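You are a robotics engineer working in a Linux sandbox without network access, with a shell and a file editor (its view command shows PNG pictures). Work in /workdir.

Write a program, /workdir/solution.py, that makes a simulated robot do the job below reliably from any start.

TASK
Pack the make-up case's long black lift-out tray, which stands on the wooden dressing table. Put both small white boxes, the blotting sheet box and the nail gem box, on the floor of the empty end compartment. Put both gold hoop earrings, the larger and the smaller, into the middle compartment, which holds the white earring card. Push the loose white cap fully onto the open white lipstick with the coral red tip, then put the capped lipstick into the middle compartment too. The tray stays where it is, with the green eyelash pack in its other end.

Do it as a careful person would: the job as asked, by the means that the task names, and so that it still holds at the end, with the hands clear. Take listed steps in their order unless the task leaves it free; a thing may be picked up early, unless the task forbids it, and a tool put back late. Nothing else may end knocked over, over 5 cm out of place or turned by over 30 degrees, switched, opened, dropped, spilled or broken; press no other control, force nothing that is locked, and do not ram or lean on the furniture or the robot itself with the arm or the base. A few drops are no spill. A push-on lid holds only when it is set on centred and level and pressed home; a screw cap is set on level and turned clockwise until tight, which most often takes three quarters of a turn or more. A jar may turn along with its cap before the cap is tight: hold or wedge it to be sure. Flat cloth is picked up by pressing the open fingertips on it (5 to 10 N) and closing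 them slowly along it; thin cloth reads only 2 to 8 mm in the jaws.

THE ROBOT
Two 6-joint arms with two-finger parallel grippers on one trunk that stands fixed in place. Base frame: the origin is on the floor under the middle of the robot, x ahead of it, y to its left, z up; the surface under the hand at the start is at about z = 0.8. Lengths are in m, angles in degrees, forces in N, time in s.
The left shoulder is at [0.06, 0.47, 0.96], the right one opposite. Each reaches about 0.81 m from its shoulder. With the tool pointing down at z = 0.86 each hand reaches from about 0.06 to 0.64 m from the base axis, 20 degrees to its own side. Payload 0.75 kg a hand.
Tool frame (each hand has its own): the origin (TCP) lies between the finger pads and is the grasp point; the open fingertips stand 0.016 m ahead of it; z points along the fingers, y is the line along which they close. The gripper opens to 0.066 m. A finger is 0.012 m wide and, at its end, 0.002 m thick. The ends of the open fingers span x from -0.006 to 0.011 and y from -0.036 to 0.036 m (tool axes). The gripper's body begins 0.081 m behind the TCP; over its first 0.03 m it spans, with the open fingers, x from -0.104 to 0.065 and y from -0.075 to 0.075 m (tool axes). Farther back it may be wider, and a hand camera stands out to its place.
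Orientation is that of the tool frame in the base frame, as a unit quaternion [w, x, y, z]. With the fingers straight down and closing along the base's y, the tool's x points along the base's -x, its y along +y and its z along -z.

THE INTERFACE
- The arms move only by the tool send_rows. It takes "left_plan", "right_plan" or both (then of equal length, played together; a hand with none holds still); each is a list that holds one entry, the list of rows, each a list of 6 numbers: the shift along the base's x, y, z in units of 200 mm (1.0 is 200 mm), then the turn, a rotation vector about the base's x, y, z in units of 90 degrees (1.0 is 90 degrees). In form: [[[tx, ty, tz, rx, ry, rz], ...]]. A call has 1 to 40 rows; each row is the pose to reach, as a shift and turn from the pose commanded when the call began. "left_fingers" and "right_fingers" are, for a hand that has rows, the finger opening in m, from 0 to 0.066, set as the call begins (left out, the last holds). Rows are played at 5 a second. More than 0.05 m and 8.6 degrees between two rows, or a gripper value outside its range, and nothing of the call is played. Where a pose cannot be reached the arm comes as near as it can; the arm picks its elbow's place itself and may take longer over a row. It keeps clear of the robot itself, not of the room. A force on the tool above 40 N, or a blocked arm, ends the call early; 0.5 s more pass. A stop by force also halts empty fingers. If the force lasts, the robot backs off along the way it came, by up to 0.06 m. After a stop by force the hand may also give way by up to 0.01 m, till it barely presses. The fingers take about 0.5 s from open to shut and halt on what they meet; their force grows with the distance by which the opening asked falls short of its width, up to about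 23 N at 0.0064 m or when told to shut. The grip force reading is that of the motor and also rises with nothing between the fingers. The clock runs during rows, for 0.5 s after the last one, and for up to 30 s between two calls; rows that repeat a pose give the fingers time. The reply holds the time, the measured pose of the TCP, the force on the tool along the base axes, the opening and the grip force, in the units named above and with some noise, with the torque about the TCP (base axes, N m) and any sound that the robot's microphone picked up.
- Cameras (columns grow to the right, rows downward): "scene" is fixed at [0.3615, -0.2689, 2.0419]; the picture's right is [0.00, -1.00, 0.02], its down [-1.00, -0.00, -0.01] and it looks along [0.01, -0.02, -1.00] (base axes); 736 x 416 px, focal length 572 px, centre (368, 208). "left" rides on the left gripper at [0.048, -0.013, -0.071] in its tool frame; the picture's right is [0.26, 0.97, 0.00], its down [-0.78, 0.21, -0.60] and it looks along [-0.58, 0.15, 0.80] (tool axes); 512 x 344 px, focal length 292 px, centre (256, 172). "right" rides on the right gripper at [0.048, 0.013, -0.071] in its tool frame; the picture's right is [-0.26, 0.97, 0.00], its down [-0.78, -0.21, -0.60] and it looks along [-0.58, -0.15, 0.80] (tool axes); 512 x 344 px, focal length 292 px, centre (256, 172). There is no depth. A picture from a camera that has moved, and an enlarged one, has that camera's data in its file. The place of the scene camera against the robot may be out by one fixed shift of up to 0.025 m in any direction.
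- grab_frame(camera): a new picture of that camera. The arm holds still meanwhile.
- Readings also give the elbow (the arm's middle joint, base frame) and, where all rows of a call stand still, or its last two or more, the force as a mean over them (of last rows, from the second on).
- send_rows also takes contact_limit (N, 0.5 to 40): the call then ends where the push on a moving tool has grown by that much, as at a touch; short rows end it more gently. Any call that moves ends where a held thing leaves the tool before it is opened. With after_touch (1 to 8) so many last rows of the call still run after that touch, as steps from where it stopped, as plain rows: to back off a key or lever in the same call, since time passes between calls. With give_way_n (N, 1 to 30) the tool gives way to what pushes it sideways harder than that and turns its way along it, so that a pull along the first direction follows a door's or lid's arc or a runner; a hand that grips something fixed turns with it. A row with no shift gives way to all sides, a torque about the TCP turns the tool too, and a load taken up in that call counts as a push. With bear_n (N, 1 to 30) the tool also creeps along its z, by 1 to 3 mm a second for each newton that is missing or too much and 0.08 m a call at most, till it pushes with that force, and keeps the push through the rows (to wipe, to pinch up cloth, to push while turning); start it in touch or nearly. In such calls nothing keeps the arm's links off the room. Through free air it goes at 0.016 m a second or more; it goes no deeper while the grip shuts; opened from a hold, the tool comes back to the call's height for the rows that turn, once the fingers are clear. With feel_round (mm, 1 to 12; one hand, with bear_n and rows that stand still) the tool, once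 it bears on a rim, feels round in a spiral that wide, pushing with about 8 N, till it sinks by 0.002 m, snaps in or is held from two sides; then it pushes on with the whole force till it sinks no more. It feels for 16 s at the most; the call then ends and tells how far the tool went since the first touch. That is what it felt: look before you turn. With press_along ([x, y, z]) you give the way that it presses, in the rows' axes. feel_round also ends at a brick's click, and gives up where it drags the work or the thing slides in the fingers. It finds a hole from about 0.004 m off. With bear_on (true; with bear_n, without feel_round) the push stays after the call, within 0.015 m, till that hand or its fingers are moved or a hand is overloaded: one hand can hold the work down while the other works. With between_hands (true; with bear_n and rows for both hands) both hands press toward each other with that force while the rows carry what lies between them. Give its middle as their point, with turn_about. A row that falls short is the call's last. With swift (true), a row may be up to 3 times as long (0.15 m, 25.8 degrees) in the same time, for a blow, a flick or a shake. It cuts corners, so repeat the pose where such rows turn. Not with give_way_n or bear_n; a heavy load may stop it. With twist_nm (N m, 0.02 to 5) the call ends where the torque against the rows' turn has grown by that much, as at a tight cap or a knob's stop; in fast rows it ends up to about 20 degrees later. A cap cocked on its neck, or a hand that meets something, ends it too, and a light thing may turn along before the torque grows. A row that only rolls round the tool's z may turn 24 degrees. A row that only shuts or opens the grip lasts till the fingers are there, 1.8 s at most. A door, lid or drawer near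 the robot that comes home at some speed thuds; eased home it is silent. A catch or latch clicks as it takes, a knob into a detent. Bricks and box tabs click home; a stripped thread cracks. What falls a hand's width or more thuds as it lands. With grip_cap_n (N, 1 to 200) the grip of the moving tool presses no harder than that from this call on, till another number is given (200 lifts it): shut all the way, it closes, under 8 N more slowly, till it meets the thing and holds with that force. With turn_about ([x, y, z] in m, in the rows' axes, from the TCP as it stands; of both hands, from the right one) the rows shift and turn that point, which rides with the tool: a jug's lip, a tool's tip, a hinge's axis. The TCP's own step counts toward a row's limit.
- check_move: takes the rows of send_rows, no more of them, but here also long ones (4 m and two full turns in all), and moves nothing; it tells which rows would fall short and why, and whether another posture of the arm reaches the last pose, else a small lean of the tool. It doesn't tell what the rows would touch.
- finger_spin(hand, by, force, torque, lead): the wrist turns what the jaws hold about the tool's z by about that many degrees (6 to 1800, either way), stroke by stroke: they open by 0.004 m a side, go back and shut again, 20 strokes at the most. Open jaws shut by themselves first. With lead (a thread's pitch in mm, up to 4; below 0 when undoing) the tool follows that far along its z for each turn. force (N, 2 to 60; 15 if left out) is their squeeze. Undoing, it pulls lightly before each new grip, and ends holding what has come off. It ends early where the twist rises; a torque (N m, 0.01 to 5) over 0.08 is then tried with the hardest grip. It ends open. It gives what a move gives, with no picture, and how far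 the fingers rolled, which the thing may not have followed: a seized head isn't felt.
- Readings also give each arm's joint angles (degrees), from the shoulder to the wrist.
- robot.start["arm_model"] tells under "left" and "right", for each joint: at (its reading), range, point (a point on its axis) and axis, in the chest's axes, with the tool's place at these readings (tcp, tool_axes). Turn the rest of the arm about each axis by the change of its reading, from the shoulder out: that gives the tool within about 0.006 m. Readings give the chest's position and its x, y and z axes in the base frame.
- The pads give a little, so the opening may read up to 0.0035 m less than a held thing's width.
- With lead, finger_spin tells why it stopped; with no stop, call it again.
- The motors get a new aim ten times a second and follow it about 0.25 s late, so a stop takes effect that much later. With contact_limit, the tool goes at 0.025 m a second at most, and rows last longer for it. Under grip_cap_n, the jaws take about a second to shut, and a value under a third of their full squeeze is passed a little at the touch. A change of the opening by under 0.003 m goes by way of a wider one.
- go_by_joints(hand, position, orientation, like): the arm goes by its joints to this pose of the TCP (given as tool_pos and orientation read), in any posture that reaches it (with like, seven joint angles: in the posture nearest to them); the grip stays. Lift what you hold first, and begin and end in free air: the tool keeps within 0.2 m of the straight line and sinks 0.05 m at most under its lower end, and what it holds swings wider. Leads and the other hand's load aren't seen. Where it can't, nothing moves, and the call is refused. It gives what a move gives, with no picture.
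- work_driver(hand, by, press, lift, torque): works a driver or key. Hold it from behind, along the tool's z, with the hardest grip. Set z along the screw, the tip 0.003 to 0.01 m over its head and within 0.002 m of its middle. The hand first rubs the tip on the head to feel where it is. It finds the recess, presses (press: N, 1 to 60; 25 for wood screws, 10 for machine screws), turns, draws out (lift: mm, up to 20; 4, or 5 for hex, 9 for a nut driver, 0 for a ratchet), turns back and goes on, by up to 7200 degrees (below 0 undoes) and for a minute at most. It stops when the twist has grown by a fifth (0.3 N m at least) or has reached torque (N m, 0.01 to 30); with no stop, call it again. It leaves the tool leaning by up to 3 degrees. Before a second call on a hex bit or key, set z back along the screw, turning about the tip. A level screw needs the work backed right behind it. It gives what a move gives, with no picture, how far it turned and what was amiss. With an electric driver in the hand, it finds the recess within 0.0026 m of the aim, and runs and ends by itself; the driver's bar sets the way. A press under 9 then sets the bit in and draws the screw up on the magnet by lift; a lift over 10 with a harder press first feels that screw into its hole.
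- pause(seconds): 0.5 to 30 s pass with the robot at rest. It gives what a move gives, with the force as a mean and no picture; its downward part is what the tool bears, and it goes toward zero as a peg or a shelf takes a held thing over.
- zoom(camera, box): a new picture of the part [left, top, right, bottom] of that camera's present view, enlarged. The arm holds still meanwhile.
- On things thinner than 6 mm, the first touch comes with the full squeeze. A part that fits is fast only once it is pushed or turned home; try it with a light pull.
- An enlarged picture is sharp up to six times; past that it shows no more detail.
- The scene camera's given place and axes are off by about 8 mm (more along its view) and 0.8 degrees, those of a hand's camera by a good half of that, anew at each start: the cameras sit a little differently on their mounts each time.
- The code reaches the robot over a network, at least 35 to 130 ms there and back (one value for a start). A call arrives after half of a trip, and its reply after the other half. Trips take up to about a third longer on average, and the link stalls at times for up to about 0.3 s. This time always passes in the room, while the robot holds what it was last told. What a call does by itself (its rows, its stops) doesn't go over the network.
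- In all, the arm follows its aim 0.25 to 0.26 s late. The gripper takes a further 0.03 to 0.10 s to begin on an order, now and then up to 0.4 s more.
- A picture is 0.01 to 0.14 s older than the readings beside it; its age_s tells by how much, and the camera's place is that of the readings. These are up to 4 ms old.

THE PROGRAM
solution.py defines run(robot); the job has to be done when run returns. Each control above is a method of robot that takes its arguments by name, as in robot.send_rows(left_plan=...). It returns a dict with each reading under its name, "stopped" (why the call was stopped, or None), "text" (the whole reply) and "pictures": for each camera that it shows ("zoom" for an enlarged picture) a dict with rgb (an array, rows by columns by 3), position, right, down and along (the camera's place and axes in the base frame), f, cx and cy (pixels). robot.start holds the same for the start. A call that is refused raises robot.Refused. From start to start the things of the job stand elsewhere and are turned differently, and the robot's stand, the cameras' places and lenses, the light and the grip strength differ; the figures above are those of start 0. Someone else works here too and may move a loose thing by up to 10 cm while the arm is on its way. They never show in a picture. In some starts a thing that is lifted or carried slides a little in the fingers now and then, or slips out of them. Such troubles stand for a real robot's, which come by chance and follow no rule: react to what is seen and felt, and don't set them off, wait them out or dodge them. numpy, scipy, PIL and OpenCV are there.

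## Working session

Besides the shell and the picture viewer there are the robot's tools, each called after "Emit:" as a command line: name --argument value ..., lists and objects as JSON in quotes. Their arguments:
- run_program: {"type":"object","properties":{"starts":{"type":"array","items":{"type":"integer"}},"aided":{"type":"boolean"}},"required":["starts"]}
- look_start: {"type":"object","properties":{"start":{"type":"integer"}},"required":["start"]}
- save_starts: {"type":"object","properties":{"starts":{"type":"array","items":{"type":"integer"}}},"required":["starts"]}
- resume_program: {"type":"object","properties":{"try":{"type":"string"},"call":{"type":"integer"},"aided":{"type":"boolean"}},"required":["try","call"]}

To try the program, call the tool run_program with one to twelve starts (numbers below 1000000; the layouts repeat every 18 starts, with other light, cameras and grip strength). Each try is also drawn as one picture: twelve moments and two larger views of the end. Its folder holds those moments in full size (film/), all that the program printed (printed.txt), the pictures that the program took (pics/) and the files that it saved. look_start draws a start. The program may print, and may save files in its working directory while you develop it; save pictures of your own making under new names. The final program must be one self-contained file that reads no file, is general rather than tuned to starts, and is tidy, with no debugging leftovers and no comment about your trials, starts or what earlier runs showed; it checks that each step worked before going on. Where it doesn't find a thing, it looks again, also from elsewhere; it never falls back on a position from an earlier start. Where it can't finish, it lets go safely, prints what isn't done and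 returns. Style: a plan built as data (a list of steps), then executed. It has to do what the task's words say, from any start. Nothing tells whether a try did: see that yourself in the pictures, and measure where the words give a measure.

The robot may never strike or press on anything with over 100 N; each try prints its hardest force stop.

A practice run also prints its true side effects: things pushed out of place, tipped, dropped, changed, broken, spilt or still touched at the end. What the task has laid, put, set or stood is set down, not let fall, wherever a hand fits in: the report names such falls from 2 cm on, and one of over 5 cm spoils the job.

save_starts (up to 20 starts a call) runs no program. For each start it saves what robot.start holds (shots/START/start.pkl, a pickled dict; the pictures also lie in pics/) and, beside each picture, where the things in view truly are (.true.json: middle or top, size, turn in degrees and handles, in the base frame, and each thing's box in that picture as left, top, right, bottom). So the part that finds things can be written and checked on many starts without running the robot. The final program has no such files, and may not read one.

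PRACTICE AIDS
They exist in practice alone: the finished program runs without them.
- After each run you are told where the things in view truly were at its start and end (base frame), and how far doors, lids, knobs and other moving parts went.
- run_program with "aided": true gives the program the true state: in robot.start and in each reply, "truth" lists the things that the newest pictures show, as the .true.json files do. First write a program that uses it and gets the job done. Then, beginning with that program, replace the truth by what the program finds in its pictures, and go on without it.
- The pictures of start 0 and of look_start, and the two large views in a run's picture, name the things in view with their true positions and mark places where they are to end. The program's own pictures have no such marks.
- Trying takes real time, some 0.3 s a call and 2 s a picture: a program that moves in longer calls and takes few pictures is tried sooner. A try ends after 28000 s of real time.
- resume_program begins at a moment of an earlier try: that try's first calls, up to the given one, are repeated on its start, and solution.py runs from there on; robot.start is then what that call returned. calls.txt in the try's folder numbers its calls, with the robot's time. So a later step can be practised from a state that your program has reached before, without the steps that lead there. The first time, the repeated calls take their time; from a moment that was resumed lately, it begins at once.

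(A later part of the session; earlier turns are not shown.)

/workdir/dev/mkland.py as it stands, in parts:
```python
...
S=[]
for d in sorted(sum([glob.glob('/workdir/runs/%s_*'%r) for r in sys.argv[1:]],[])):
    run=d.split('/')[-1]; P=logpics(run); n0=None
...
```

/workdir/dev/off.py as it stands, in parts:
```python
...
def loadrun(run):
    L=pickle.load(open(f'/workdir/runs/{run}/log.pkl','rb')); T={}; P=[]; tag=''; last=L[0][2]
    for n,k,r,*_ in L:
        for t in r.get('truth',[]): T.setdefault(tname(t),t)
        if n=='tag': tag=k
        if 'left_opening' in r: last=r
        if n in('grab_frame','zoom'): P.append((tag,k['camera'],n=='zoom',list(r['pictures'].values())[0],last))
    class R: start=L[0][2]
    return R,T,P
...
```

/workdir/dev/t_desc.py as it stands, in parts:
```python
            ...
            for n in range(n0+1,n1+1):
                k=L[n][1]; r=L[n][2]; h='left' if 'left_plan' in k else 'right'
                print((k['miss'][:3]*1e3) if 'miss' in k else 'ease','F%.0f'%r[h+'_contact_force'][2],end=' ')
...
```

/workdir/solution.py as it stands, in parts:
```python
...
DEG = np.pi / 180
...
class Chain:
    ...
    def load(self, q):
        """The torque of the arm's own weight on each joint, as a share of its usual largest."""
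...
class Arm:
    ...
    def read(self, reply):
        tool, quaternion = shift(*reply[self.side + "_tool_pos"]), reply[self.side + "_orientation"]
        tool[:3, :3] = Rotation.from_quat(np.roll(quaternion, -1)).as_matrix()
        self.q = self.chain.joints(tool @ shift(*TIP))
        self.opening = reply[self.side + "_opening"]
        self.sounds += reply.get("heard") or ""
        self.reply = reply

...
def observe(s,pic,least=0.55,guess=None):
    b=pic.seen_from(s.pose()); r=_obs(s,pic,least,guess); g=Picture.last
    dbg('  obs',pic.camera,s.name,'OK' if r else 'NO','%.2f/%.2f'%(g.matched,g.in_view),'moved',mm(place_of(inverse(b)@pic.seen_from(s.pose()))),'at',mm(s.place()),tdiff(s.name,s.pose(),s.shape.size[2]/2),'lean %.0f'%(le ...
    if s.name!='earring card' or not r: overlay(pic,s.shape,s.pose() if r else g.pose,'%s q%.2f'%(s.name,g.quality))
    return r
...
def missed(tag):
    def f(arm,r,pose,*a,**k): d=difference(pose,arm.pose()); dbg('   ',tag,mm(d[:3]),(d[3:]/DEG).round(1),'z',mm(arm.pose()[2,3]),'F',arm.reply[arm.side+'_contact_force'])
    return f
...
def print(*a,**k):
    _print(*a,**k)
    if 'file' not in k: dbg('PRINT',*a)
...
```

Emit:
run_program --starts '[2,9,13,16]' --aided true

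```text
start 2: the program ran to its end; ended at 516 s after 288 calls; force stops 0; side effects: hoop was dropped, not set down; hoop earring was let fall 8 cm into its place; picture: runs/044_start2/film.png
truly, at the start (base frame, m): blotting sheet box middle [0.294, 0.343, 0.811], turned 87.0 degrees; lift-out tray card compartment top [0.34, 0.146, 0.803], turned -105.0 degrees; nail gem box middle [0.449, 0.287, 0.811], turned -118.0 degrees; hoop earring middle [0.536, -0.309, 0.802], turned 24.0 degrees; hoop earring middle [0.48, 0.169, 0.802], turned -111.0 degrees; lipstick middle [0.457, -0.236, 0.833], turned -107.0 degrees; lipstick cap middle [0.27, -0.2, 0.823], turned -90.0 degrees; false eyelash pack middle [0.28, -0.084, 0.812], turned -103.0 degrees; lift-out tray middle [0.31, 0.031, 0.826], turned -105.0 degrees; earring card middle [0.337, 0.024, 0.803], turned -91.0 degrees; make-up case left latch middle [0.532, -0.034, 1.267], turned to -0.0 degrees (shut 0.0, open 120.0); make-up case plain lid middle [0.672, -0.129, 1.139], turned to -0.0 degrees (shut 0.0, open 92.0); bronzer compact lid middle [0.54, 0.3, 0.813], turned to -0.0 degrees (shut 0.0, open 120.0); bronzer compact middle [0.54, 0.3, 0.804], turned -90.0 degrees; make-up case handle lid middle [0.672, 0.068, 1.14], turned to -0.0 degrees (shut 0.0, open 92.0); make-up case middle [0.672, -0.032, 0.965], turned 0.0 degrees
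truly, at the end (base frame, m): blotting sheet box middle [0.294, 0.343, 0.811], turned 87.0 degrees; lift-out tray card compartment top [0.34, 0.146, 0.803], turned -105.0 degrees; nail gem box middle [0.449, 0.287, 0.811], turned -118.0 degrees; hoop earring middle [0.326, 0.016, 0.805], turned -67.0 degrees; lift-out tray jewellery compartment top [0.311, 0.031, 0.803], turned -105.0 degrees; hoop earring middle [0.336, 0.037, 0.808], turned -28.0 degrees; lipstick middle [0.457, -0.236, 0.833], turned -107.0 degrees; lipstick cap middle [0.27, -0.2, 0.823], turned -90.0 degrees; false eyelash pack middle [0.27, -0.085, 0.812], turned -104.0 degrees; lift-out tray middle [0.311, 0.031, 0.826], turned -105.0 degrees; earring card middle [0.335, 0.028, 0.803], turned -93.0 degrees
truly, parts that move: make-up case left latch turns from 0 (shut) to 120 (open) degrees: -0 at the start, -0 to -0 on the way, -0 at the end; make-up case plain lid turns from 0 (shut) to 92 (open) degrees: -0 at the start, -0 to -0 on the way, -0 at the end; bronzer compact lid turns from 0 (shut) to 120 (open) degrees: -0 at the start, -0 to -0 on the way, -0 at the end; make-up case handle lid turns from 0 (shut) to 92 (open) degrees: -0 at the start, -0 to -0 on the way, -0 at the end
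While trying to put the first hoop into the middle compartment: the first hoop isn't in the hand.
While trying to put the first hoop into the middle compartment: the first hoop isn't in the hand.
While trying to put the second hoop into the middle compartment: the second hoop isn't in the hand.
While trying to put the second hoop into the middle compartment: the second hoop isn't in the hand.
left 0

start 9: the program ran to its end; ended at 830 s after 398 calls; force stops 0; side effects: none; picture: runs/044_start9/film.png
truly, at the start (base frame, m): blotting sheet box middle [0.321, 0.243, 0.811], turned 178.0 degrees; lift-out tray card compartment top [0.317, -0.161, 0.803], turned 89.0 degrees; nail gem box middle [0.342, 0.356, 0.811], turned 153.0 degrees; hoop earring middle [0.439, -0.336, 0.802], turned 64.0 degrees; lift-out tray jewellery compartment top [0.318, -0.042, 0.803], turned 89.0 degrees; hoop earring middle [0.435, 0.195, 0.802], turned -106.0 degrees; lipstick middle [0.348, -0.366, 0.833], turned 14.0 degrees; false eyelash pack middle [0.319, 0.077, 0.812], turned 91.0 degrees; lift-out tray middle [0.318, -0.042, 0.826], turned 89.0 degrees; earring card middle [0.29, -0.042, 0.803], turned 103.0 degrees; lipstick cap middle [0.27, -0.25, 0.823], turned -90.0 degrees; make-up case left latch middle [0.532, -0.084, 1.267], turned to -0.0 degrees (shut 0.0, open 120.0); make-up case handle lid middle [0.672, 0.018, 1.14], turned to -0.0 degrees (shut 0.0, open 92.0); bronzer compact lid middle [0.54, 0.25, 0.813], turned to -0.0 degrees (shut 0.0, open 120.0); bronzer compact middle [0.54, 0.25, 0.804], turned -90.0 degrees; make-up case upper plain-side tray middle [0.672, -0.143, 1.045], slid to 0.0 (shut 0.0, open 0.115)
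truly, at the end (base frame, m): blotting sheet box middle [0.321, 0.243, 0.811], turned 178.0 degrees; lift-out tray card compartment top [0.316, -0.161, 0.803], turned 89.0 degrees; nail gem box middle [0.342, 0.356, 0.811], turned 153.0 degrees; hoop earring middle [0.293, -0.028, 0.805], turned 120.0 degrees; lift-out tray jewellery compartment top [0.317, -0.042, 0.803], turned 89.0 degrees; hoop earring middle [0.292, -0.053, 0.808], turned -137.0 degrees; lipstick middle [0.348, -0.366, 0.833], turned 14.0 degrees; lipstick cap middle [0.27, -0.25, 0.823], turned -90.0 degrees; earring card middle [0.289, -0.042, 0.803], turned 103.0 degrees; false eyelash pack middle [0.319, 0.077, 0.812], turned 91.0 degrees; lift-out tray middle [0.317, -0.042, 0.826], turned 89.0 degrees
truly, parts that move: make-up case left latch turns from 0 (shut) to 120 (open) degrees: -0 at the start, -0 to -0 on the way, -0 at the end; make-up case handle lid turns from 0 (shut) to 92 (open) degrees: -0 at the start, -0 to -0 on the way, -0 at the end; bronzer compact lid turns from 0 (shut) to 120 (open) degrees: -0 at the start, -0 to -0 on the way, -0 at the end; make-up case upper plain-side tray slides from 0 (shut) to 115 (open) mm: 0 at the start, 0 to 0 on the way, 0 at the end; make-up case plain lid turns from 0 (shut) to 92 (open) degrees: -0 at the start, -0 to -0 on the way, -0 at the end
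While trying to put the first hoop into the middle compartment: the first hoop isn't in the hand.
While trying to put the first hoop into the middle compartment: the first hoop isn't in the hand.
While trying to put the second hoop into the middle compartment: the second hoop isn't in the hand.
While trying to put the second hoop into the middle compartment: the second hoop isn't in the hand.
left 0

start 13: the program ran to its end; ended at 2092 s after 778 calls; force stops 0; side effects: hoop was dropped, not set down; hoop earring was let fall 7 cm into its place; picture: runs/044_start13/film.png
truly, at the start (base frame, m): blotting sheet box middle [0.319, 0.188, 0.811], turned -11.0 degrees; lift-out tray card compartment top [0.35, 0.039, 0.803], turned -91.0 degrees; nail gem box middle [0.427, 0.18, 0.811], turned -178.0 degrees; hoop earring middle [0.614, -0.471, 0.802], turned -24.0 degrees; lift-out tray jewellery compartment top [0.347, -0.08, 0.803], turned -91.0 degrees; hoop earring middle [0.498, 0.017, 0.802], turned -12.0 degrees; lipstick middle [0.35, -0.501, 0.833], turned 129.0 degrees; lift-out tray middle [0.347, -0.08, 0.826], turned -91.0 degrees; earring card middle [0.375, -0.081, 0.803], turned -77.0 degrees; lipstick cap middle [0.32, -0.35, 0.823], turned -90.0 degrees; false eyelash pack middle [0.344, -0.199, 0.812], turned -89.0 degrees; make-up case left latch middle [0.582, -0.184, 1.267], turned to -0.0 degrees (shut 0.0, open 120.0); make-up case plain lid middle [0.722, -0.279, 1.139], turned to -0.0 degrees (shut 0.0, open 92.0); bronzer compact lid middle [0.59, 0.15, 0.813], turned to -0.0 degrees (shut 0.0, open 120.0); bronzer compact middle [0.59, 0.15, 0.804], turned -90.0 degrees
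truly, at the end (base frame, m): blotting sheet box middle [0.319, 0.188, 0.811], turned -11.0 degrees; lift-out tray card compartment top [0.379, 0.046, 0.803], turned -96.0 degrees; nail gem box middle [0.427, 0.18, 0.811], turned -178.0 degrees; hoop earring middle [0.614, -0.471, 0.802], turned -24.0 degrees; lift-out tray jewellery compartment top [0.366, -0.073, 0.803], turned -96.0 degrees; hoop earring middle [0.446, -0.007, 0.829], turned 84.0 degrees; lipstick middle [0.35, -0.501, 0.833], turned 129.0 degrees; false eyelash pack middle [0.353, -0.191, 0.812], turned -94.0 degrees; lipstick cap middle [0.32, -0.35, 0.823], turned -90.0 degrees; lift-out tray middle [0.366, -0.073, 0.826], turned -96.0 degrees; earring card middle [0.394, -0.076, 0.803], turned -82.0 degrees
truly, parts that move: make-up case left latch turns from 0 (shut) to 120 (open) degrees: -0 at the start, -0 to -0 on the way, -0 at the end; make-up case plain lid turns from 0 (shut) to 92 (open) degrees: -0 at the start, -0 to -0 on the way, -0 at the end; bronzer compact lid turns from 0 (shut) to 120 (open) degrees: -0 at the start, -0 to -0 on the way, -0 at the end; make-up case handle lid turns from 0 (shut) to 92 (open) degrees: -0 at the start, -0 to -0 on the way, -0 at the end; straightener arm turns from 0 (shut) to 7 (open) degrees: -0 at the start, -0 to -0 on the way, -0 at the end; straightener switch slides from 0 (shut) to 10 (open) mm: 0 at the start, 0 to 0 on the way, 0 at the end
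While trying to put the first hoop into the middle compartment: the first hoop isn't in the hand.
While trying to put the first hoop into the middle compartment: the first hoop isn't in the hand.
While trying to put the first hoop into the middle compartment: the first hoop isn't in the hand.
While trying to put the first hoop into the middle compartment: the first hoop can't be found.
While trying to put the first hoop into the middle compartment: the first hoop can't be found.
While trying to put the first hoop into the middle compartment: the first hoop can't be found.
While trying to put the first hoop into the middle compartment: the first hoop can't be found.
left 2

start 16: the program ran to its end; ended at 774 s after 392 calls; force stops 0; side effects: none; picture: runs/044_start16/film.png
truly, at the start (base frame, m): blotting sheet box middle [0.347, 0.307, 0.811], turned -38.0 degrees; lift-out tray card compartment top [0.275, -0.186, 0.803], turned 91.0 degrees; nail gem box middle [0.36, 0.175, 0.811], turned -76.0 degrees; hoop earring middle [0.345, -0.318, 0.802], turned -78.0 degrees; lift-out tray jewellery compartment top [0.273, -0.067, 0.803], turned 91.0 degrees; hoop earring middle [0.452, 0.209, 0.802], turned 162.0 degrees; lipstick middle [0.401, -0.244, 0.833], turned 24.0 degrees; false eyelash pack middle [0.271, 0.052, 0.812], turned 93.0 degrees; lipstick cap middle [0.27, -0.3, 0.823], turned -90.0 degrees; lift-out tray middle [0.273, -0.067, 0.826], turned 91.0 degrees; earring card middle [0.245, -0.068, 0.803], turned 105.0 degrees; make-up case left latch middle [0.532, -0.134, 1.267], turned to -0.0 degrees (shut 0.0, open 120.0); make-up case plain lid middle [0.672, -0.229, 1.139], turned to -0.0 degrees (shut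 0.0, open 92.0); bronzer compact lid middle [0.54, 0.2, 0.813], turned to -0.0 degrees (shut 0.0, open 120.0); bronzer compact middle [0.54, 0.2, 0.804], turned -90.0 degrees; make-up case handle lid middle [0.672, -0.032, 1.14], turned to -0.0 degrees (shut 0.0, open 92.0)
truly, at the end (base frame, m): blotting sheet box middle [0.347, 0.307, 0.811], turned -38.0 degrees; lift-out tray card compartment top [0.275, -0.186, 0.803], turned 91.0 degrees; nail gem box middle [0.36, 0.175, 0.811], turned -76.0 degrees; hoop earring middle [0.251, -0.055, 0.805], turned -19.0 degrees; lift-out tray jewellery compartment top [0.273, -0.067, 0.803], turned 91.0 degrees; hoop earring middle [0.248, -0.078, 0.808], turned 134.0 degrees; lipstick middle [0.401, -0.244, 0.833], turned 24.0 degrees; lipstick cap middle [0.27, -0.3, 0.823], turned -90.0 degrees; earring card middle [0.245, -0.068, 0.803], turned 105.0 degrees; lift-out tray middle [0.273, -0.067, 0.826], turned 91.0 degrees; false eyelash pack middle [0.271, 0.052, 0.812], turned 93.0 degrees
truly, parts that move: make-up case left latch turns from 0 (shut) to 120 (open) degrees: -0 at the start, -0 to -0 on the way, -0 at the end; make-up case plain lid turns from 0 (shut) to 92 (open) degrees: -0 at the start, -0 to -0 on the way, -0 at the end; bronzer compact lid turns from 0 (shut) to 120 (open) degrees: -0 at the start, -0 to -0 on the way, -0 at the end; make-up case handle lid turns from 0 (shut) to 92 (open) degrees: -0 at the start, -0 to -0 on the way, -0 at the end; make-up case handle turns from 0 (shut) to 88 (open) degrees: 0 at the start, 0 to 0 on the way, 0 at the end
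While trying to put the first hoop into the middle compartment: the first hoop isn't in the hand.
While trying to put the first hoop into the middle compartment: the first hoop isn't in the hand.
While trying to put the second hoop into the middle compartment: the second hoop isn't in the hand.
While trying to put the second hoop into the middle compartment: no hand can take the second hoop to its place.
While trying to put the second hoop into the middle compartment: the second hoop isn't in the hand.
left 0
```

```bash
cd /workdir/runs; for d in 044_start*; do echo "== $d"; grep -h "LANDED\|DROPPED\|PRINT\|lay_down" $d/debug.txt | cut -c1-170; done
```

```text
== 044_start13
[70 131] PRINT While trying to put the first hoop into the middle compartment: the first hoop isn't in the hand.
[93 172] DROPPED hoop60 [-154.2   84.5   90. ]
[93 172] PRINT While trying to put the first hoop into the middle compartment: the first hoop isn't in the hand.
[111 220] LANDED hoop60 search_tumbled False [-154.1   84.     0. ] 0 true [-153.6   79.1   28. ] tilt 74 tray [0.347, -0.08] -91.0
[115 244] LANDED hoop60 search_leaning True [-152.    78.1   28.5] 75 true [-153.6   79.1   28. ] tilt 74 tray [0.347, -0.08] -91.0
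[115 244] lay_down first hoop
[137 280] LANDED hoop60 search_tumbled True [-155.   121.7   -1.4] 0 true [-154.9  121.1    2. ] tilt 180 tray [0.347, -0.08] -91.0
[151 310] DROPPED hoop60 [-80.3  87.5  90. ]
[151 310] PRINT While trying to put the first hoop into the middle compartment: the first hoop isn't in the hand.
[174 372] LANDED hoop60 search_tumbled False [-80.7  87.5   0. ] 0 true [-80.6  80.5  29. ] tilt 108 tray [0.347, -0.08] -91.0
[180 401] LANDED hoop60 search_leaning True [-80.   79.2  28.3] 73 true [-80.6  80.5  29. ] tilt 108 tray [0.347, -0.08] -91.0
[180 401] lay_down first hoop
[212 470] LANDED hoop60 search_tumbled False [-80.  120.8   0. ] 0 true [-68.5  77.8  29. ] tilt 90 tray [0.366, -0.073] -96.0
[226 513] LANDED hoop60 search_leaning False [-80.  120.8   0. ] 0 true [-68.5  77.8  29. ] tilt 90 tray [0.366, -0.073] -96.0
[233 528] LANDED hoop60 search_level False [-80.  120.8   0. ] 0 true [-68.5  77.8  29. ] tilt 90 tray [0.366, -0.073] -96.0
[288 645] LANDED hoop60 search_table False [-80.  120.8   0. ] 0 true [-68.5  77.8  29. ] tilt 90 tray [0.366, -0.073] -96.0
[304 683] LANDED hoop60 search_tumbled False [-80.  120.8   0. ] 0 true [-68.5  77.8  29. ] tilt 90 tray [0.366, -0.073] -96.0
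[324 750] LANDED hoop60 search_tumbled False [-80.  120.8   0. ] 0 true [-68.5  77.8  29. ] tilt 90 tray [0.366, -0.073] -96.0
[341 815] LANDED hoop60 search_tumbled False [-80.  120.8   0. ] 0 true [-68.5  77.8  29. ] tilt 90 tray [0.366, -0.073] -96.0
[341 815] PRINT While trying to put the first hoop into the middle compartment: the first hoop can't be found.
[358 874] LANDED hoop60 search_tumbled False [-80.  120.8   0. ] 0 true [-68.5  77.8  29. ] tilt 90 tray [0.366, -0.073] -96.0
[372 918] LANDED hoop60 search_leaning False [-80.  120.8   0. ] 0 true [-68.5  77.8  29. ] tilt 90 tray [0.366, -0.073] -96.0
[379 934] LANDED hoop60 search_level False [-80.  120.8   0. ] 0 true [-68.5  77.8  29. ] tilt 90 tray [0.366, -0.073] -96.0
[431 1046] LANDED hoop60 search_table False [-80.  120.8   0. ] 0 true [-68.5  77.8  29. ] tilt 90 tray [0.366, -0.073] -96.0
[447 1089] LANDED hoop60 search_tumbled False [-80.  120.8   0. ] 0 true [-68.5  77.8  29. ] tilt 90 tray [0.366, -0.073] -96.0
[468 1166] LANDED hoop60 search_tumbled False [-80.  120.8   0. ] 0 true [-68.5  77.8  29. ] tilt 90 tray [0.366, -0.073] -96.0
[485 1231] LANDED hoop60 search_tumbled False [-80.  120.8   0. ] 0 true [-68.5  77.8  29. ] tilt 90 tray [0.366, -0.073] -96.0
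[485 1231] PRINT While trying to put the first hoop into the middle compartment: the first hoop can't be found.
[502 1290] LANDED hoop60 search_tumbled False [-80.  120.8   0. ] 0 true [-68.5  77.8  29. ] tilt 90 tray [0.366, -0.073] -96.0
[516 1333] LANDED hoop60 search_leaning False [-80.  120.8   0. ] 0 true [-68.5  77.8  29. ] tilt 90 tray [0.366, -0.073] -96.0
[523 1348] LANDED hoop60 search_level False [-80.  120.8   0. ] 0 true [-68.5  77.8  29. ] tilt 90 tray [0.366, -0.073] -96.0
[578 1466] LANDED hoop60 search_table False [-80.  120.8   0. ] 0 true [-68.5  77.8  29. ] tilt 90 tray [0.366, -0.073] -96.0
[594 1510] LANDED hoop60 search_tumbled False [-80.  120.8   0. ] 0 true [-68.5  77.8  29. ] tilt 90 tray [0.366, -0.073] -96.0
[614 1585] LANDED hoop60 search_tumbled False [-80.  120.8   0. ] 0 true [-68.5  77.8  29. ] tilt 90 tray [0.366, -0.073] -96.0
[630 1654] LANDED hoop60 search_tumbled False [-80.  120.8   0. ] 0 true [-68.5  77.8  29. ] tilt 90 tray [0.366, -0.073] -96.0
[630 1654] PRINT While trying to put the first hoop into the middle compartment: the first hoop can't be found.
[647 1722] LANDED hoop60 search_tumbled False [-80.  120.8   0. ] 0 true [-68.5  77.8  29. ] tilt 90 tray [0.366, -0.073] -96.0
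[661 1766] LANDED hoop60 search_leaning False [-80.  120.8   0. ] 0 true [-68.5  77.8  29. ] tilt 90 tray [0.366, -0.073] -96.0
[668 1782] LANDED hoop60 search_level False [-80.  120.8   0. ] 0 true [-68.5  77.8  29. ] tilt 90 tray [0.366, -0.073] -96.0
[724 1900] LANDED hoop60 search_table False [-80.  120.8   0. ] 0 true [-68.5  77.8  29. ] tilt 90 tray [0.366, -0.073] -96.0
[743 1957] LANDED hoop60 search_tumbled False [-80.  120.8   0. ] 0 true [-68.5  77.8  29. ] tilt 90 tray [0.366, -0.073] -96.0
[761 2023] LANDED hoop60 search_tumbled False [-80.  120.8   0. ] 0 true [-68.5  77.8  29. ] tilt 90 tray [0.366, -0.073] -96.0
[777 2076] LANDED hoop60 search_tumbled False [-80.  120.8   0. ] 0 true [-68.5  77.8  29. ] tilt 90 tray [0.366, -0.073] -96.0
[777 2076] PRINT While trying to put the first hoop into the middle compartment: the first hoop can't be found.
[778 2092] PRINT left 2
== 044_start16
[75 127] DROPPED hoop62 [-139.    85.9   90. ]
[75 127] PRINT While trying to put the first hoop into the middle compartment: the first hoop isn't in the hand.
[94 178] LANDED hoop62 search_tumbled False [-136.5   83.1    0. ] 0 true [-137.1   80.1   30. ] tilt 74 tray [0.273, -0.067] 91.0
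[98 201] LANDED hoop62 search_leaning True [-136.    77.6   28.7] 76 true [-137.1   80.1   30. ] tilt 74 tray [0.273, -0.067] 91.0
[98 201] lay_down first hoop
[116 233] LANDED hoop62 search_tumbled True [-129.3  122.2    0.3] 1 true [-129.7  123.3    2. ] tilt 180 tray [0.273, -0.067] 91.0
[131 265] DROPPED hoop62 [43.9 86.2 90. ]
[131 265] PRINT While trying to put the first hoop into the middle compartment: the first hoop isn't in the hand.
[152 321] LANDED hoop62 search_tumbled False [44.7 85.4  0. ] 0 true [44.9 80.6 30. ] tilt 110 tray [0.273, -0.067] 91.0
[157 346] LANDED hoop62 search_leaning True [44.  80.2 28. ] 71 true [44.9 80.6 30. ] tilt 110 tray [0.273, -0.067] 91.0
[157 346] lay_down first hoop
[176 383] LANDED hoop62 search_tumbled True [ 36.4 127.6  -0.4] 1 true [ 38.3 127.5   2. ] tilt 0 tray [0.273, -0.067] 91.0
[237 475] DROPPED hoop60 [113.1  90.7  90. ]
[237 475] PRINT While trying to put the second hoop into the middle compartment: the second hoop isn't in the hand.
[262 535] LANDED hoop60 search_tumbled False [113.6  91.1   0. ] 0 true [117.8  82.7  28. ] tilt 68 tray [0.273, -0.067] 91.0
[269 565] LANDED hoop60 search_leaning True [114.   81.4  27.6] 69 true [117.8  82.7  28. ] tilt 68 tray [0.273, -0.067] 91.0
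[269 565] lay_down second hoop
[289 601] LANDED hoop60 search_tumbled True [115.2  96.1  28.6] 89 true [116.7  93.7  30. ] tilt 90 tray [0.273, -0.067] 91.0
[289 601] PRINT While trying to put the second hoop into the middle compartment: no hand can take the second hoop to its place.
[299 622] LANDED hoop60 search_tumbled True [115.   94.1  28.3] 88 true [116.7  93.7  30. ] tilt 90 tray [0.273, -0.067] 91.0
[299 622] lay_down second hoop
[317 658] LANDED hoop60 search_tumbled True [116.3 129.4  -1.6] 2 true [118.2 127.7   2. ] tilt 180 tray [0.273, -0.067] 91.0
[331 683] DROPPED hoop60 [65.8 82.  90. ]
[331 683] PRINT While trying to put the second hoop into the middle compartment: the second hoop isn't in the hand.
[343 699] LANDED hoop60 search_tumbled True [ 68.6 136.4  -1. ] 1 true [ 70.1 136.    2. ] tilt 0 tray [0.273, -0.067] 91.0
[392 774] PRINT left 0
== 044_start2
[79 136] DROPPED hoop62 [104.2  81.7  90. ]
[79 136] PRINT While trying to put the first hoop into the middle compartment: the first hoop isn't in the hand.
[97 178] LANDED hoop62 search_tumbled True [106.7  78.3  29.7] 74 true [107.   80.7  30. ] tilt 72 tray [0.31, 0.031] -105.0
[97 178] lay_down first hoop
[117 229] LANDED hoop62 search_tumbled True [112.4 123.5   1.3] 1 true [113.1 124.7   2. ] tilt 180 tray [0.31, 0.031] -105.0
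[131 258] DROPPED hoop62 [112.4  49.8  90. ]
[131 258] PRINT While trying to put the first hoop into the middle compartment: the first hoop isn't in the hand.
[142 275] LANDED hoop62 search_tumbled True [113.4  47.5  35.4] 43 true [113.5  48.3  36. ] tilt 139 tray [0.31, 0.031] -105.0
[203 373] DROPPED hoop60 [22.7 45.7 90. ]
[203 373] PRINT While trying to put the second hoop into the middle compartment: the second hoop isn't in the hand.
[215 395] LANDED hoop60 search_tumbled True [23.9 49.4 24.7] 49 true [24.3 48.8 28. ] tilt 51 tray [0.31, 0.031] -105.0
[229 430] DROPPED hoop60 [-23.8  55.5  90. ]
[229 430] PRINT While trying to put the second hoop into the middle compartment: the second hoop isn't in the hand.
[242 452] LANDED hoop60 search_tumbled True [-24.   28.7   6.3] 5 true [-23.9  27.8   7. ] tilt 175 tray [0.311, 0.031] -105.0
[288 516] PRINT left 0
== 044_start9
[75 134] DROPPED hoop62 [-53.2  83.2  90. ]
[75 134] PRINT While trying to put the first hoop into the middle compartment: the first hoop isn't in the hand.
[96 193] LANDED hoop62 search_tumbled False [-53.   82.4   0. ] 0 true [-53.3  80.5  30. ] tilt 71 tray [0.318, -0.042] 89.0
[101 220] LANDED hoop62 search_leaning True [-54.   79.7  28.1] 72 true [-53.3  80.5  30. ] tilt 71 tray [0.318, -0.042] 89.0
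[101 220] lay_down first hoop
[120 256] LANDED hoop62 search_tumbled True [-46.8 125.4   1.1] 0 true [-45.9 125.4   2. ] tilt 180 tray [0.318, -0.042] 89.0
[133 283] DROPPED hoop62 [-124.4   83.5   90. ]
[133 283] PRINT While trying to put the first hoop into the middle compartment: the first hoop isn't in the hand.
[152 336] LANDED hoop62 search_tumbled False [-123.9   83.5    0. ] 0 true [-126.3   80.1   30. ] tilt 110 tray [0.318, -0.042] 89.0
[156 357] LANDED hoop62 search_leaning True [-126.    80.2   28. ] 71 true [-126.3   80.1   30. ] tilt 110 tray [0.318, -0.042] 89.0
[156 357] lay_down first hoop
[174 389] LANDED hoop62 search_tumbled True [-134.6  125.5    1.8] 0 true [-134.   125.1    2. ] tilt 0 tray [0.318, -0.042] 89.0
[234 482] DROPPED hoop60 [66.1 91.9 90. ]
[234 482] PRINT While trying to put the second hoop into the middle compartment: the second hoop isn't in the hand.
[262 552] LANDED hoop60 search_tumbled False [66.4 92.5  0. ] 0 true [68.7 81.4 29. ] tilt 70 tray [0.318, -0.042] 89.0
[267 579] LANDED hoop60 search_leaning True [68.  80.2 28. ] 71 true [68.7 81.4 29. ] tilt 70 tray [0.318, -0.042] 89.0
[267 579] lay_down second hoop
[286 614] LANDED hoop60 search_tumbled True [ 61.9 125.5   1.7] 0 true [ 63.1 125.5   2. ] tilt 180 tray [0.318, -0.042] 89.0
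[300 642] DROPPED hoop60 [59.3 89.8 90. ]
[300 642] PRINT While trying to put the second hoop into the middle compartment: the second hoop isn't in the hand.
[323 695] LANDED hoop60 search_tumbled False [59.3 89.2  0. ] 0 true [57.7 81.5 29. ] tilt 110 tray [0.318, -0.042] 89.0
[329 721] LANDED hoop60 search_leaning True [58.  80.2 28. ] 71 true [57.7 81.5 29. ] tilt 110 tray [0.318, -0.042] 89.0
[329 721] lay_down second hoop
[347 751] LANDED hoop60 search_tumbled True [ 63.6 125.6   1.1] 1 true [ 65.1 126.4   2. ] tilt 0 tray [0.318, -0.042] 89.0
[398 830] PRINT left 0
```

```bash
cd /workdir/dev; cp ../clean_042.py ../solution.py; cat > t_push.py <<'E'
from off import *
import re
for d in sorted(glob.glob('/workdir/runs/%s_*'%sys.argv[1])):
    L=pickle.load(open(d+'/log.pkl','rb')); lines=open(d+'/debug.txt').read().split('\n')
    for i,l in enumerate(lines):
        if 'lay_down' in l and 'TROUBLE' not in l:
            out=d[-7:]+' '
            for m in lines[i+1:i+8]:
                if ' settle ' in m:
                    n=int(re.match(r'\[(\d+)',m)[1]); k=L[n+1][1]; sd='left' if 'left_plan' in k else 'right'
                    out+=re.sub(r' +',' ',m.split(' F ')[0])+' | after push miss %s F %s -> %s'%((k['miss'][:3]*1e3).round(1),L[n][2][sd+'_contact_force'],L[n+1][2][sd+'_contact_force'])
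                    q=L[n][2][sd+'_orientation']; out+=' lean %.0f'%(np.arccos(-Rotation.from_quat(np.roll(q,-1)).as_matrix()[2,2])/DEG); break
            print(out)
E
python t_push.py 044; sed -n '/^\[242 /,$p' ../runs/044_start2/debug.txt | grep -v "obs \|sightings" | cut -c1-190 | head -50
```

```text
start13 [126 262] settle [-0.3 -1.2 -0.4] [0.1 0.3 0.1] z 853.6 | after push miss [ 0.6 -0.2  2. ] F [-12.0, 15.2, -0.4] -> [-14.0, 14.3, 0.0] lean 9
start13 [192 418] settle [ 0.9 -1.6 -2.5] [ 0.1 -0.2 0.1] z 851.5 | after push miss [-2.7  1.6 -2.5] F [-11.0, -18.4, 1.2] -> [-15.3, -22.8, 1.1] lean 23
start16 [105 211] settle [ 0.2 -0.1 0.3] [-0. -0. 0.2] z 854.3 | after push miss [-2.4 -0.7 -1.4] F [0.3, 2.7, 6.2] -> [-10.1, -9.9, 1.0] lean 11
start16 [165 362] settle [-0.5 0.2 0.6] [-0.1 -0.1 -0.1] z 854.6 | after push miss [-2.1  1.4  0.3] F [2.8, 4.4, 6.1] -> [-13.2, -19.3, -1.0] lean 11
start16 [278 582] settle [-1.2 -0. -0.3] [0. 0.1 0.2] z 853.7 | after push miss [ 1.  -0.3  3.1] F [2.0, -2.4, 5.2] -> [-9.9, 15.6, 2.7] lean 8
start16 [306 641] settle [ 0.3 -0. -0.6] [ 0.1 -0.1 -0.1] z 853.4 | after push miss [-1.7  0.4 -1. ] F [2.8, -4.1, 5.7] -> [-12.5, 16.8, -0.5] lean 2
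_start2 [106 208] settle [ 0.1 -0.1 -0.2] [-0.3 0.2 -0.2] z 853.8 | after push miss [-0.3  2.1 -0.1] F [-0.5, 2.2, 6.2] -> [-10.8, -14.4, -0.7] lean 8
_start9 [109 235] settle [ 0. 0.7 -0.5] [-0.4 0.1 0.1] z 853.5 | after push miss [-1.3 -0.1  0. ] F [2.1, 3.1, 5.5] -> [-11.0, -12.4, -0.7] lean 13
_start9 [163 367] settle [-0.1 0.2 0.2] [ 0.1 0.1 -0.1] z 854.2 | after push miss [-0.7  0.8 -0.1] F [1.1, 1.5, 5.4] -> [-10.1, -9.3, -0.2] lean 14
_start9 [275 594] settle [-0.5 -0. 0.7] [ 0.2 0.4 -0.1] z 854.7 | after push miss [-0.6  0.  -0.1] F [0.7, -3.2, 4.6] -> [-12.8, 19.1, -0.6] lean 19
_start9 [336 730] settle [-0.3 0.8 -0.5] [-0.3 -0.2 0.1] z 853.5 | after push miss [-1.5 -0.2 -0.6] F [3.6, -3.2, 5.3] -> [-13.9, 20.6, 0.0] lean 14
[242 452] LANDED hoop60 search_tumbled True [-24.   28.7   6.3] 5 true [-23.9  27.8   7. ] tilt 175 tray [0.311, 0.031] -105.0
[242 452]   in second hoop False [-24.   28.7   6.3] 35.1
[242 452]   in first hoop True [ 9.2 19.9  3. ] 104.8
[242 452]   in second hoop False [-24.   28.7   6.3] 35.1
[242 452]   choose second hoop ('left', 'lean -0', array([-56.96,  52.86,  60.9 ,  -5.53,  64.24, -14.87]))
[242 452] pick_up second hoop 
[245 464]     fingers 0.022 -> 0.0217 0.0 z 904.1
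[250 469]     lower [0.3 0.6 0.2] [-0.2 -0.2  0.1] z 804.6 F [2.3, -4.8, 7.5]
[251 470]     fingers 0 -> 0.003 31.7 z 804.2
[252 472]   hold second hoop 0.003 err [ 3.4 -4.  -1.2] tyaw 7 yaw -40 ttilt 176 tilt 180 vs 5
[252 472]   way [array([-24.,  58.,  95.]), array([-59.5,  58. ,  95. ]), array([-59.5,  58. ,  51. ])]
[255 477]     settle [-0.8  0.1  0.7] [ 0.   0.1 -0.2] z 855.5 F [3.1, -1.2, 6.1]
[256 478]     lower [0.6 0.2 0.7] [-0.1 -0.1  0.1] z 847.5 F [0.6, -2.8, 7.4]
[256 478]   hold second hoop 0.003 err [ 4.4 -4.2 -0.6] tyaw -13 yaw -60 ttilt 179 tilt 179 vs 0
[256 478] let_go left 
[256 478]    RING before in tray [-58.5  57.   53. ] tilt 179 tips [-40.   38.5  47.5] open 0.003 inhand [ 0.1 -2.1  0. ]
[257 479]     fingers 0.014 -> 0.014 0.0 z 845.6
[257 479]    RING fingers (0.014,) in tray [-58.5  57.   52. ] tilt 176 tips [-40.5  38.5  45.6] open 0.014 inhand [-0.4 -2.4 -0.8]
[259 482]     fingers 0.066 -> 0.0655 0.0 z 905.0
[260 482]   choose second hoop ('left', 'lean -10', array([-54.84,  44.72,  69.75,   2.17,  55.72, -11.47]))
[260 482] pick_up second hoop 
[263 486]     fingers 0.014 -> 0.0134 0.3 z 896.1
[269 492]     lower [-0.2  0.9 -0.3] [0.3 0.2 0.2] z 839.8 F [1.3, -2.2, 5.1]
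[270 493]     fingers 0 -> 0.003 32.2 z 838.2
[271 495]   hold second hoop 0.003 err [ 6.  -5.1 -2.7] tyaw -12 yaw -44 ttilt 173 tilt 173 vs 0
[271 495] put_in_tray second hoop  
[271 495]   goal second hoop [-12.  24.  18.] tips to card 1.2
[272 496]   hold second hoop 0.003 err [ 4.3 -5.5 -2.9] tyaw -28 yaw -60 ttilt 172 tilt 180 vs 0
[273 498]     settle [ 0.7  0.4 -1.5] [-0.  -0.1  0. ] z 863.7 F [0.7, -2.5, 6.0]
[278 504]     lower [1.1 0.5 0.8] [-0.  -0.4 -0.1] z 805.0 F [2.5, -1.9, 4.8]
[278 504]   hold second hoop 0.003 err [ 5.7 -4.  -2.4] tyaw -28 yaw -60 ttilt 172 tilt 180 vs 0
[278 504] let_go left
[278 504]    RING before in tray [10.7 18.3  5. ] tilt 180 tips [7.8 5.6 5. ] open 0.003 inhand [ -9.4 -21.2  15.9]
[279 505]     fingers 0.014 -> 0.014 0.1 z 804.8
[279 505]    RING fingers (0.014,) in tray [10.7 18.3  5. ] tilt 180 tips [7.8 4.9 4.8] open 0.014 inhand [ -9.9 -20.7  15.8]
[281 508]     fingers 0.066 -> 0.0658 0.0 z 899.9
[281 508] search second hoop
[283 510]   in second hoop True [-11.2  24.9   3. ] 104.8
[283 510] === done
[283 510] recover
[283 510] === STEP put the first hoop into the middle compartment
[283 510] search first hoop
[285 511]   in first hoop True [10.3 19.2  3. ] 104.8
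[285 511] === done
[285 511] === STEP put the second hoop into the middle compartment
[285 511] search second hoop
[287 513]   in second hoop True [-11.2  24.7   3. ] 104.8
[287 513] === done
[287 513] recover
[288 516] CLEARANCE {('left', False): (36, 0), ('right', False): (32, 2), ('left', np.True_): (26, 190), ('right', np.True_): (28, 165)}
```

```bash
cd /workdir/dev; cat > t_push2.py <<'E'
from off import *
import re
for d in sorted(glob.glob('/workdir/runs/%s_*'%sys.argv[1])):
    L=pickle.load(open(d+'/log.pkl','rb')); lines=open(d+'/debug.txt').read().split('\n')
    for i,l in enumerate(lines):
        if 'lay_down' in l and 'TROUBLE' not in l:
            n0=int(re.match(r'\[(\d+)',l)[1]); n1=[int(re.match(r'\[(\d+)',m)[1]) for m in lines[i+1:i+8] if ' lower ' in m][0]; n2=[int(re.match(r'\[(\d+)',m)[1]) for m in lines[i+1:i+8] if ' settle ' in m][0]
            print(d[-7:],[ (L[n][1]['miss'][:3]*1e3).round(1).tolist() if 'miss' in L[n][1] else '-' for n in range(n1,n2+1)])
E
python t_push2.py 044; sed -n '/^\[142 /,/^\[203 /p' ../runs/044_start2/debug.txt | grep "RING\|hold\|lower" | cut -c1-150
```

```text
start13 [[0.1, 1.7, -2.0], [-1.4, 0.3, -2.3], [0.5, -1.1, 3.6], [-1.2, 0.7, -2.8], [-0.3, -1.2, -0.4]]
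start13 [[1.3, 1.1, -0.0], '-', [-0.8, -0.6, -2.4], [-0.1, 1.4, 4.8], [-1.0, -1.8, -0.6], '-']
start16 [[0.2, -0.1, 0.3]]
start16 [[-0.5, 0.2, 0.6]]
start16 [[-1.2, -0.0, -0.3]]
start16 [[0.3, -0.0, -0.6]]
_start2 [[0.1, -0.1, -0.2]]
_start9 [[0.0, 0.7, -0.5]]
_start9 [[-0.1, 0.2, 0.2]]
_start9 [[-0.5, -0.0, 0.7]]
_start9 [[-0.3, 0.8, -0.5]]
[150 295]     lower [ 0.1 -0.6  0.1] [-0.2 -0.1  0.3] z 836.5 F [-0.8, 2.1, 5.4]
[152 298]   hold first hoop 0.0041 err [ 8.8 -3.2  4.1] tyaw 92 yaw 12 ttilt 146 tilt 146 vs 43
[157 309]     lower [-0.2  0.8  3. ] [ 0.3 -0.2  0.1] z 851.6 F [1.1, 1.1, 8.2]
[157 309]   hold first hoop 0.0041 err [-3.  -5.8 -0.5] tyaw -76 yaw -165 ttilt 171 tilt 171 vs 0
[157 309]    RING before in tray [56.5 64.4 55. ] tilt 171 tips [30.7 49.9 51.6] open 0.0041 inhand [6.6 1.4 2.5]
[158 310]    RING fingers (0.014,) in tray [56.3 65.4 53. ] tilt 176 tips [31.2 49.7 51.5] open 0.0142 inhand [7.3 1.3 4.9]
[171 328]     lower [-0.2 -1.9 -3.3] [-0.7  0.4 -0.3] z 836.8 F [-5.5, -7.9, 3.2]
[173 331]   hold first hoop 0.0016 err [ 5.  -3.6 -1.5] tyaw -81 yaw 30 ttilt 175 tilt 175 vs 0
[174 332]   hold first hoop 0.0016 err [ 4.5 -3.  -2.2] tyaw -66 yaw 45 ttilt 175 tilt 175 vs 0
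[181 341]     lower [ 0.9 -0.8  1.7] [-0.   0.1 -0.2] z 803.7 F [-2.2, -5.1, 7.9]
[181 341]   hold first hoop 0.0016 err [ 5.3 -3.1 -1.7] tyaw -66 yaw 45 ttilt 176 tilt 176 vs 0
[181 341]    RING before in tray [15.4 23.7 21. ] tilt 176 tips [-1.2  0.5  3.7] open 0.0016 inhand [ 2.9 -0.3 -1.3]
[182 342]    RING fingers (0.014,) in tray [14.5 23.5  5. ] tilt 180 tips [-2.2 -0.1  3.6] open 0.0134 inhand [ 4.  -0.5 14.6]
[198 365]     lower [-0.1  0.8  5.2] [ 0.1  0.2 -0. ] z 802.9 F [-2.1, 4.6, 10.9]
[200 368]   hold second hoop 0.0024 err [ 7.6 -4.2 -1.9] tyaw -120 yaw -135 ttilt 2 tilt 2 vs 0
[201 371]    RING before in tray [14.5 23.5  5. ] tilt 180 tips [32.2 20.  99.2] open 0.0024 inhand [ 42.8 -20.5  83. ]
[202 372]    RING fingers (0.01,) in tray [14.5 23.5  5. ] tilt 180 tips [32.3 19.5 99. ] open 0.0104 inhand [ 42.6 -20.   82.8]
[202 372]    RING before in tray [14.5 23.5  5. ] tilt 180 tips [32.3 19.5 99. ] open 0.0104 inhand [ 42.6 -20.   82.8]
```

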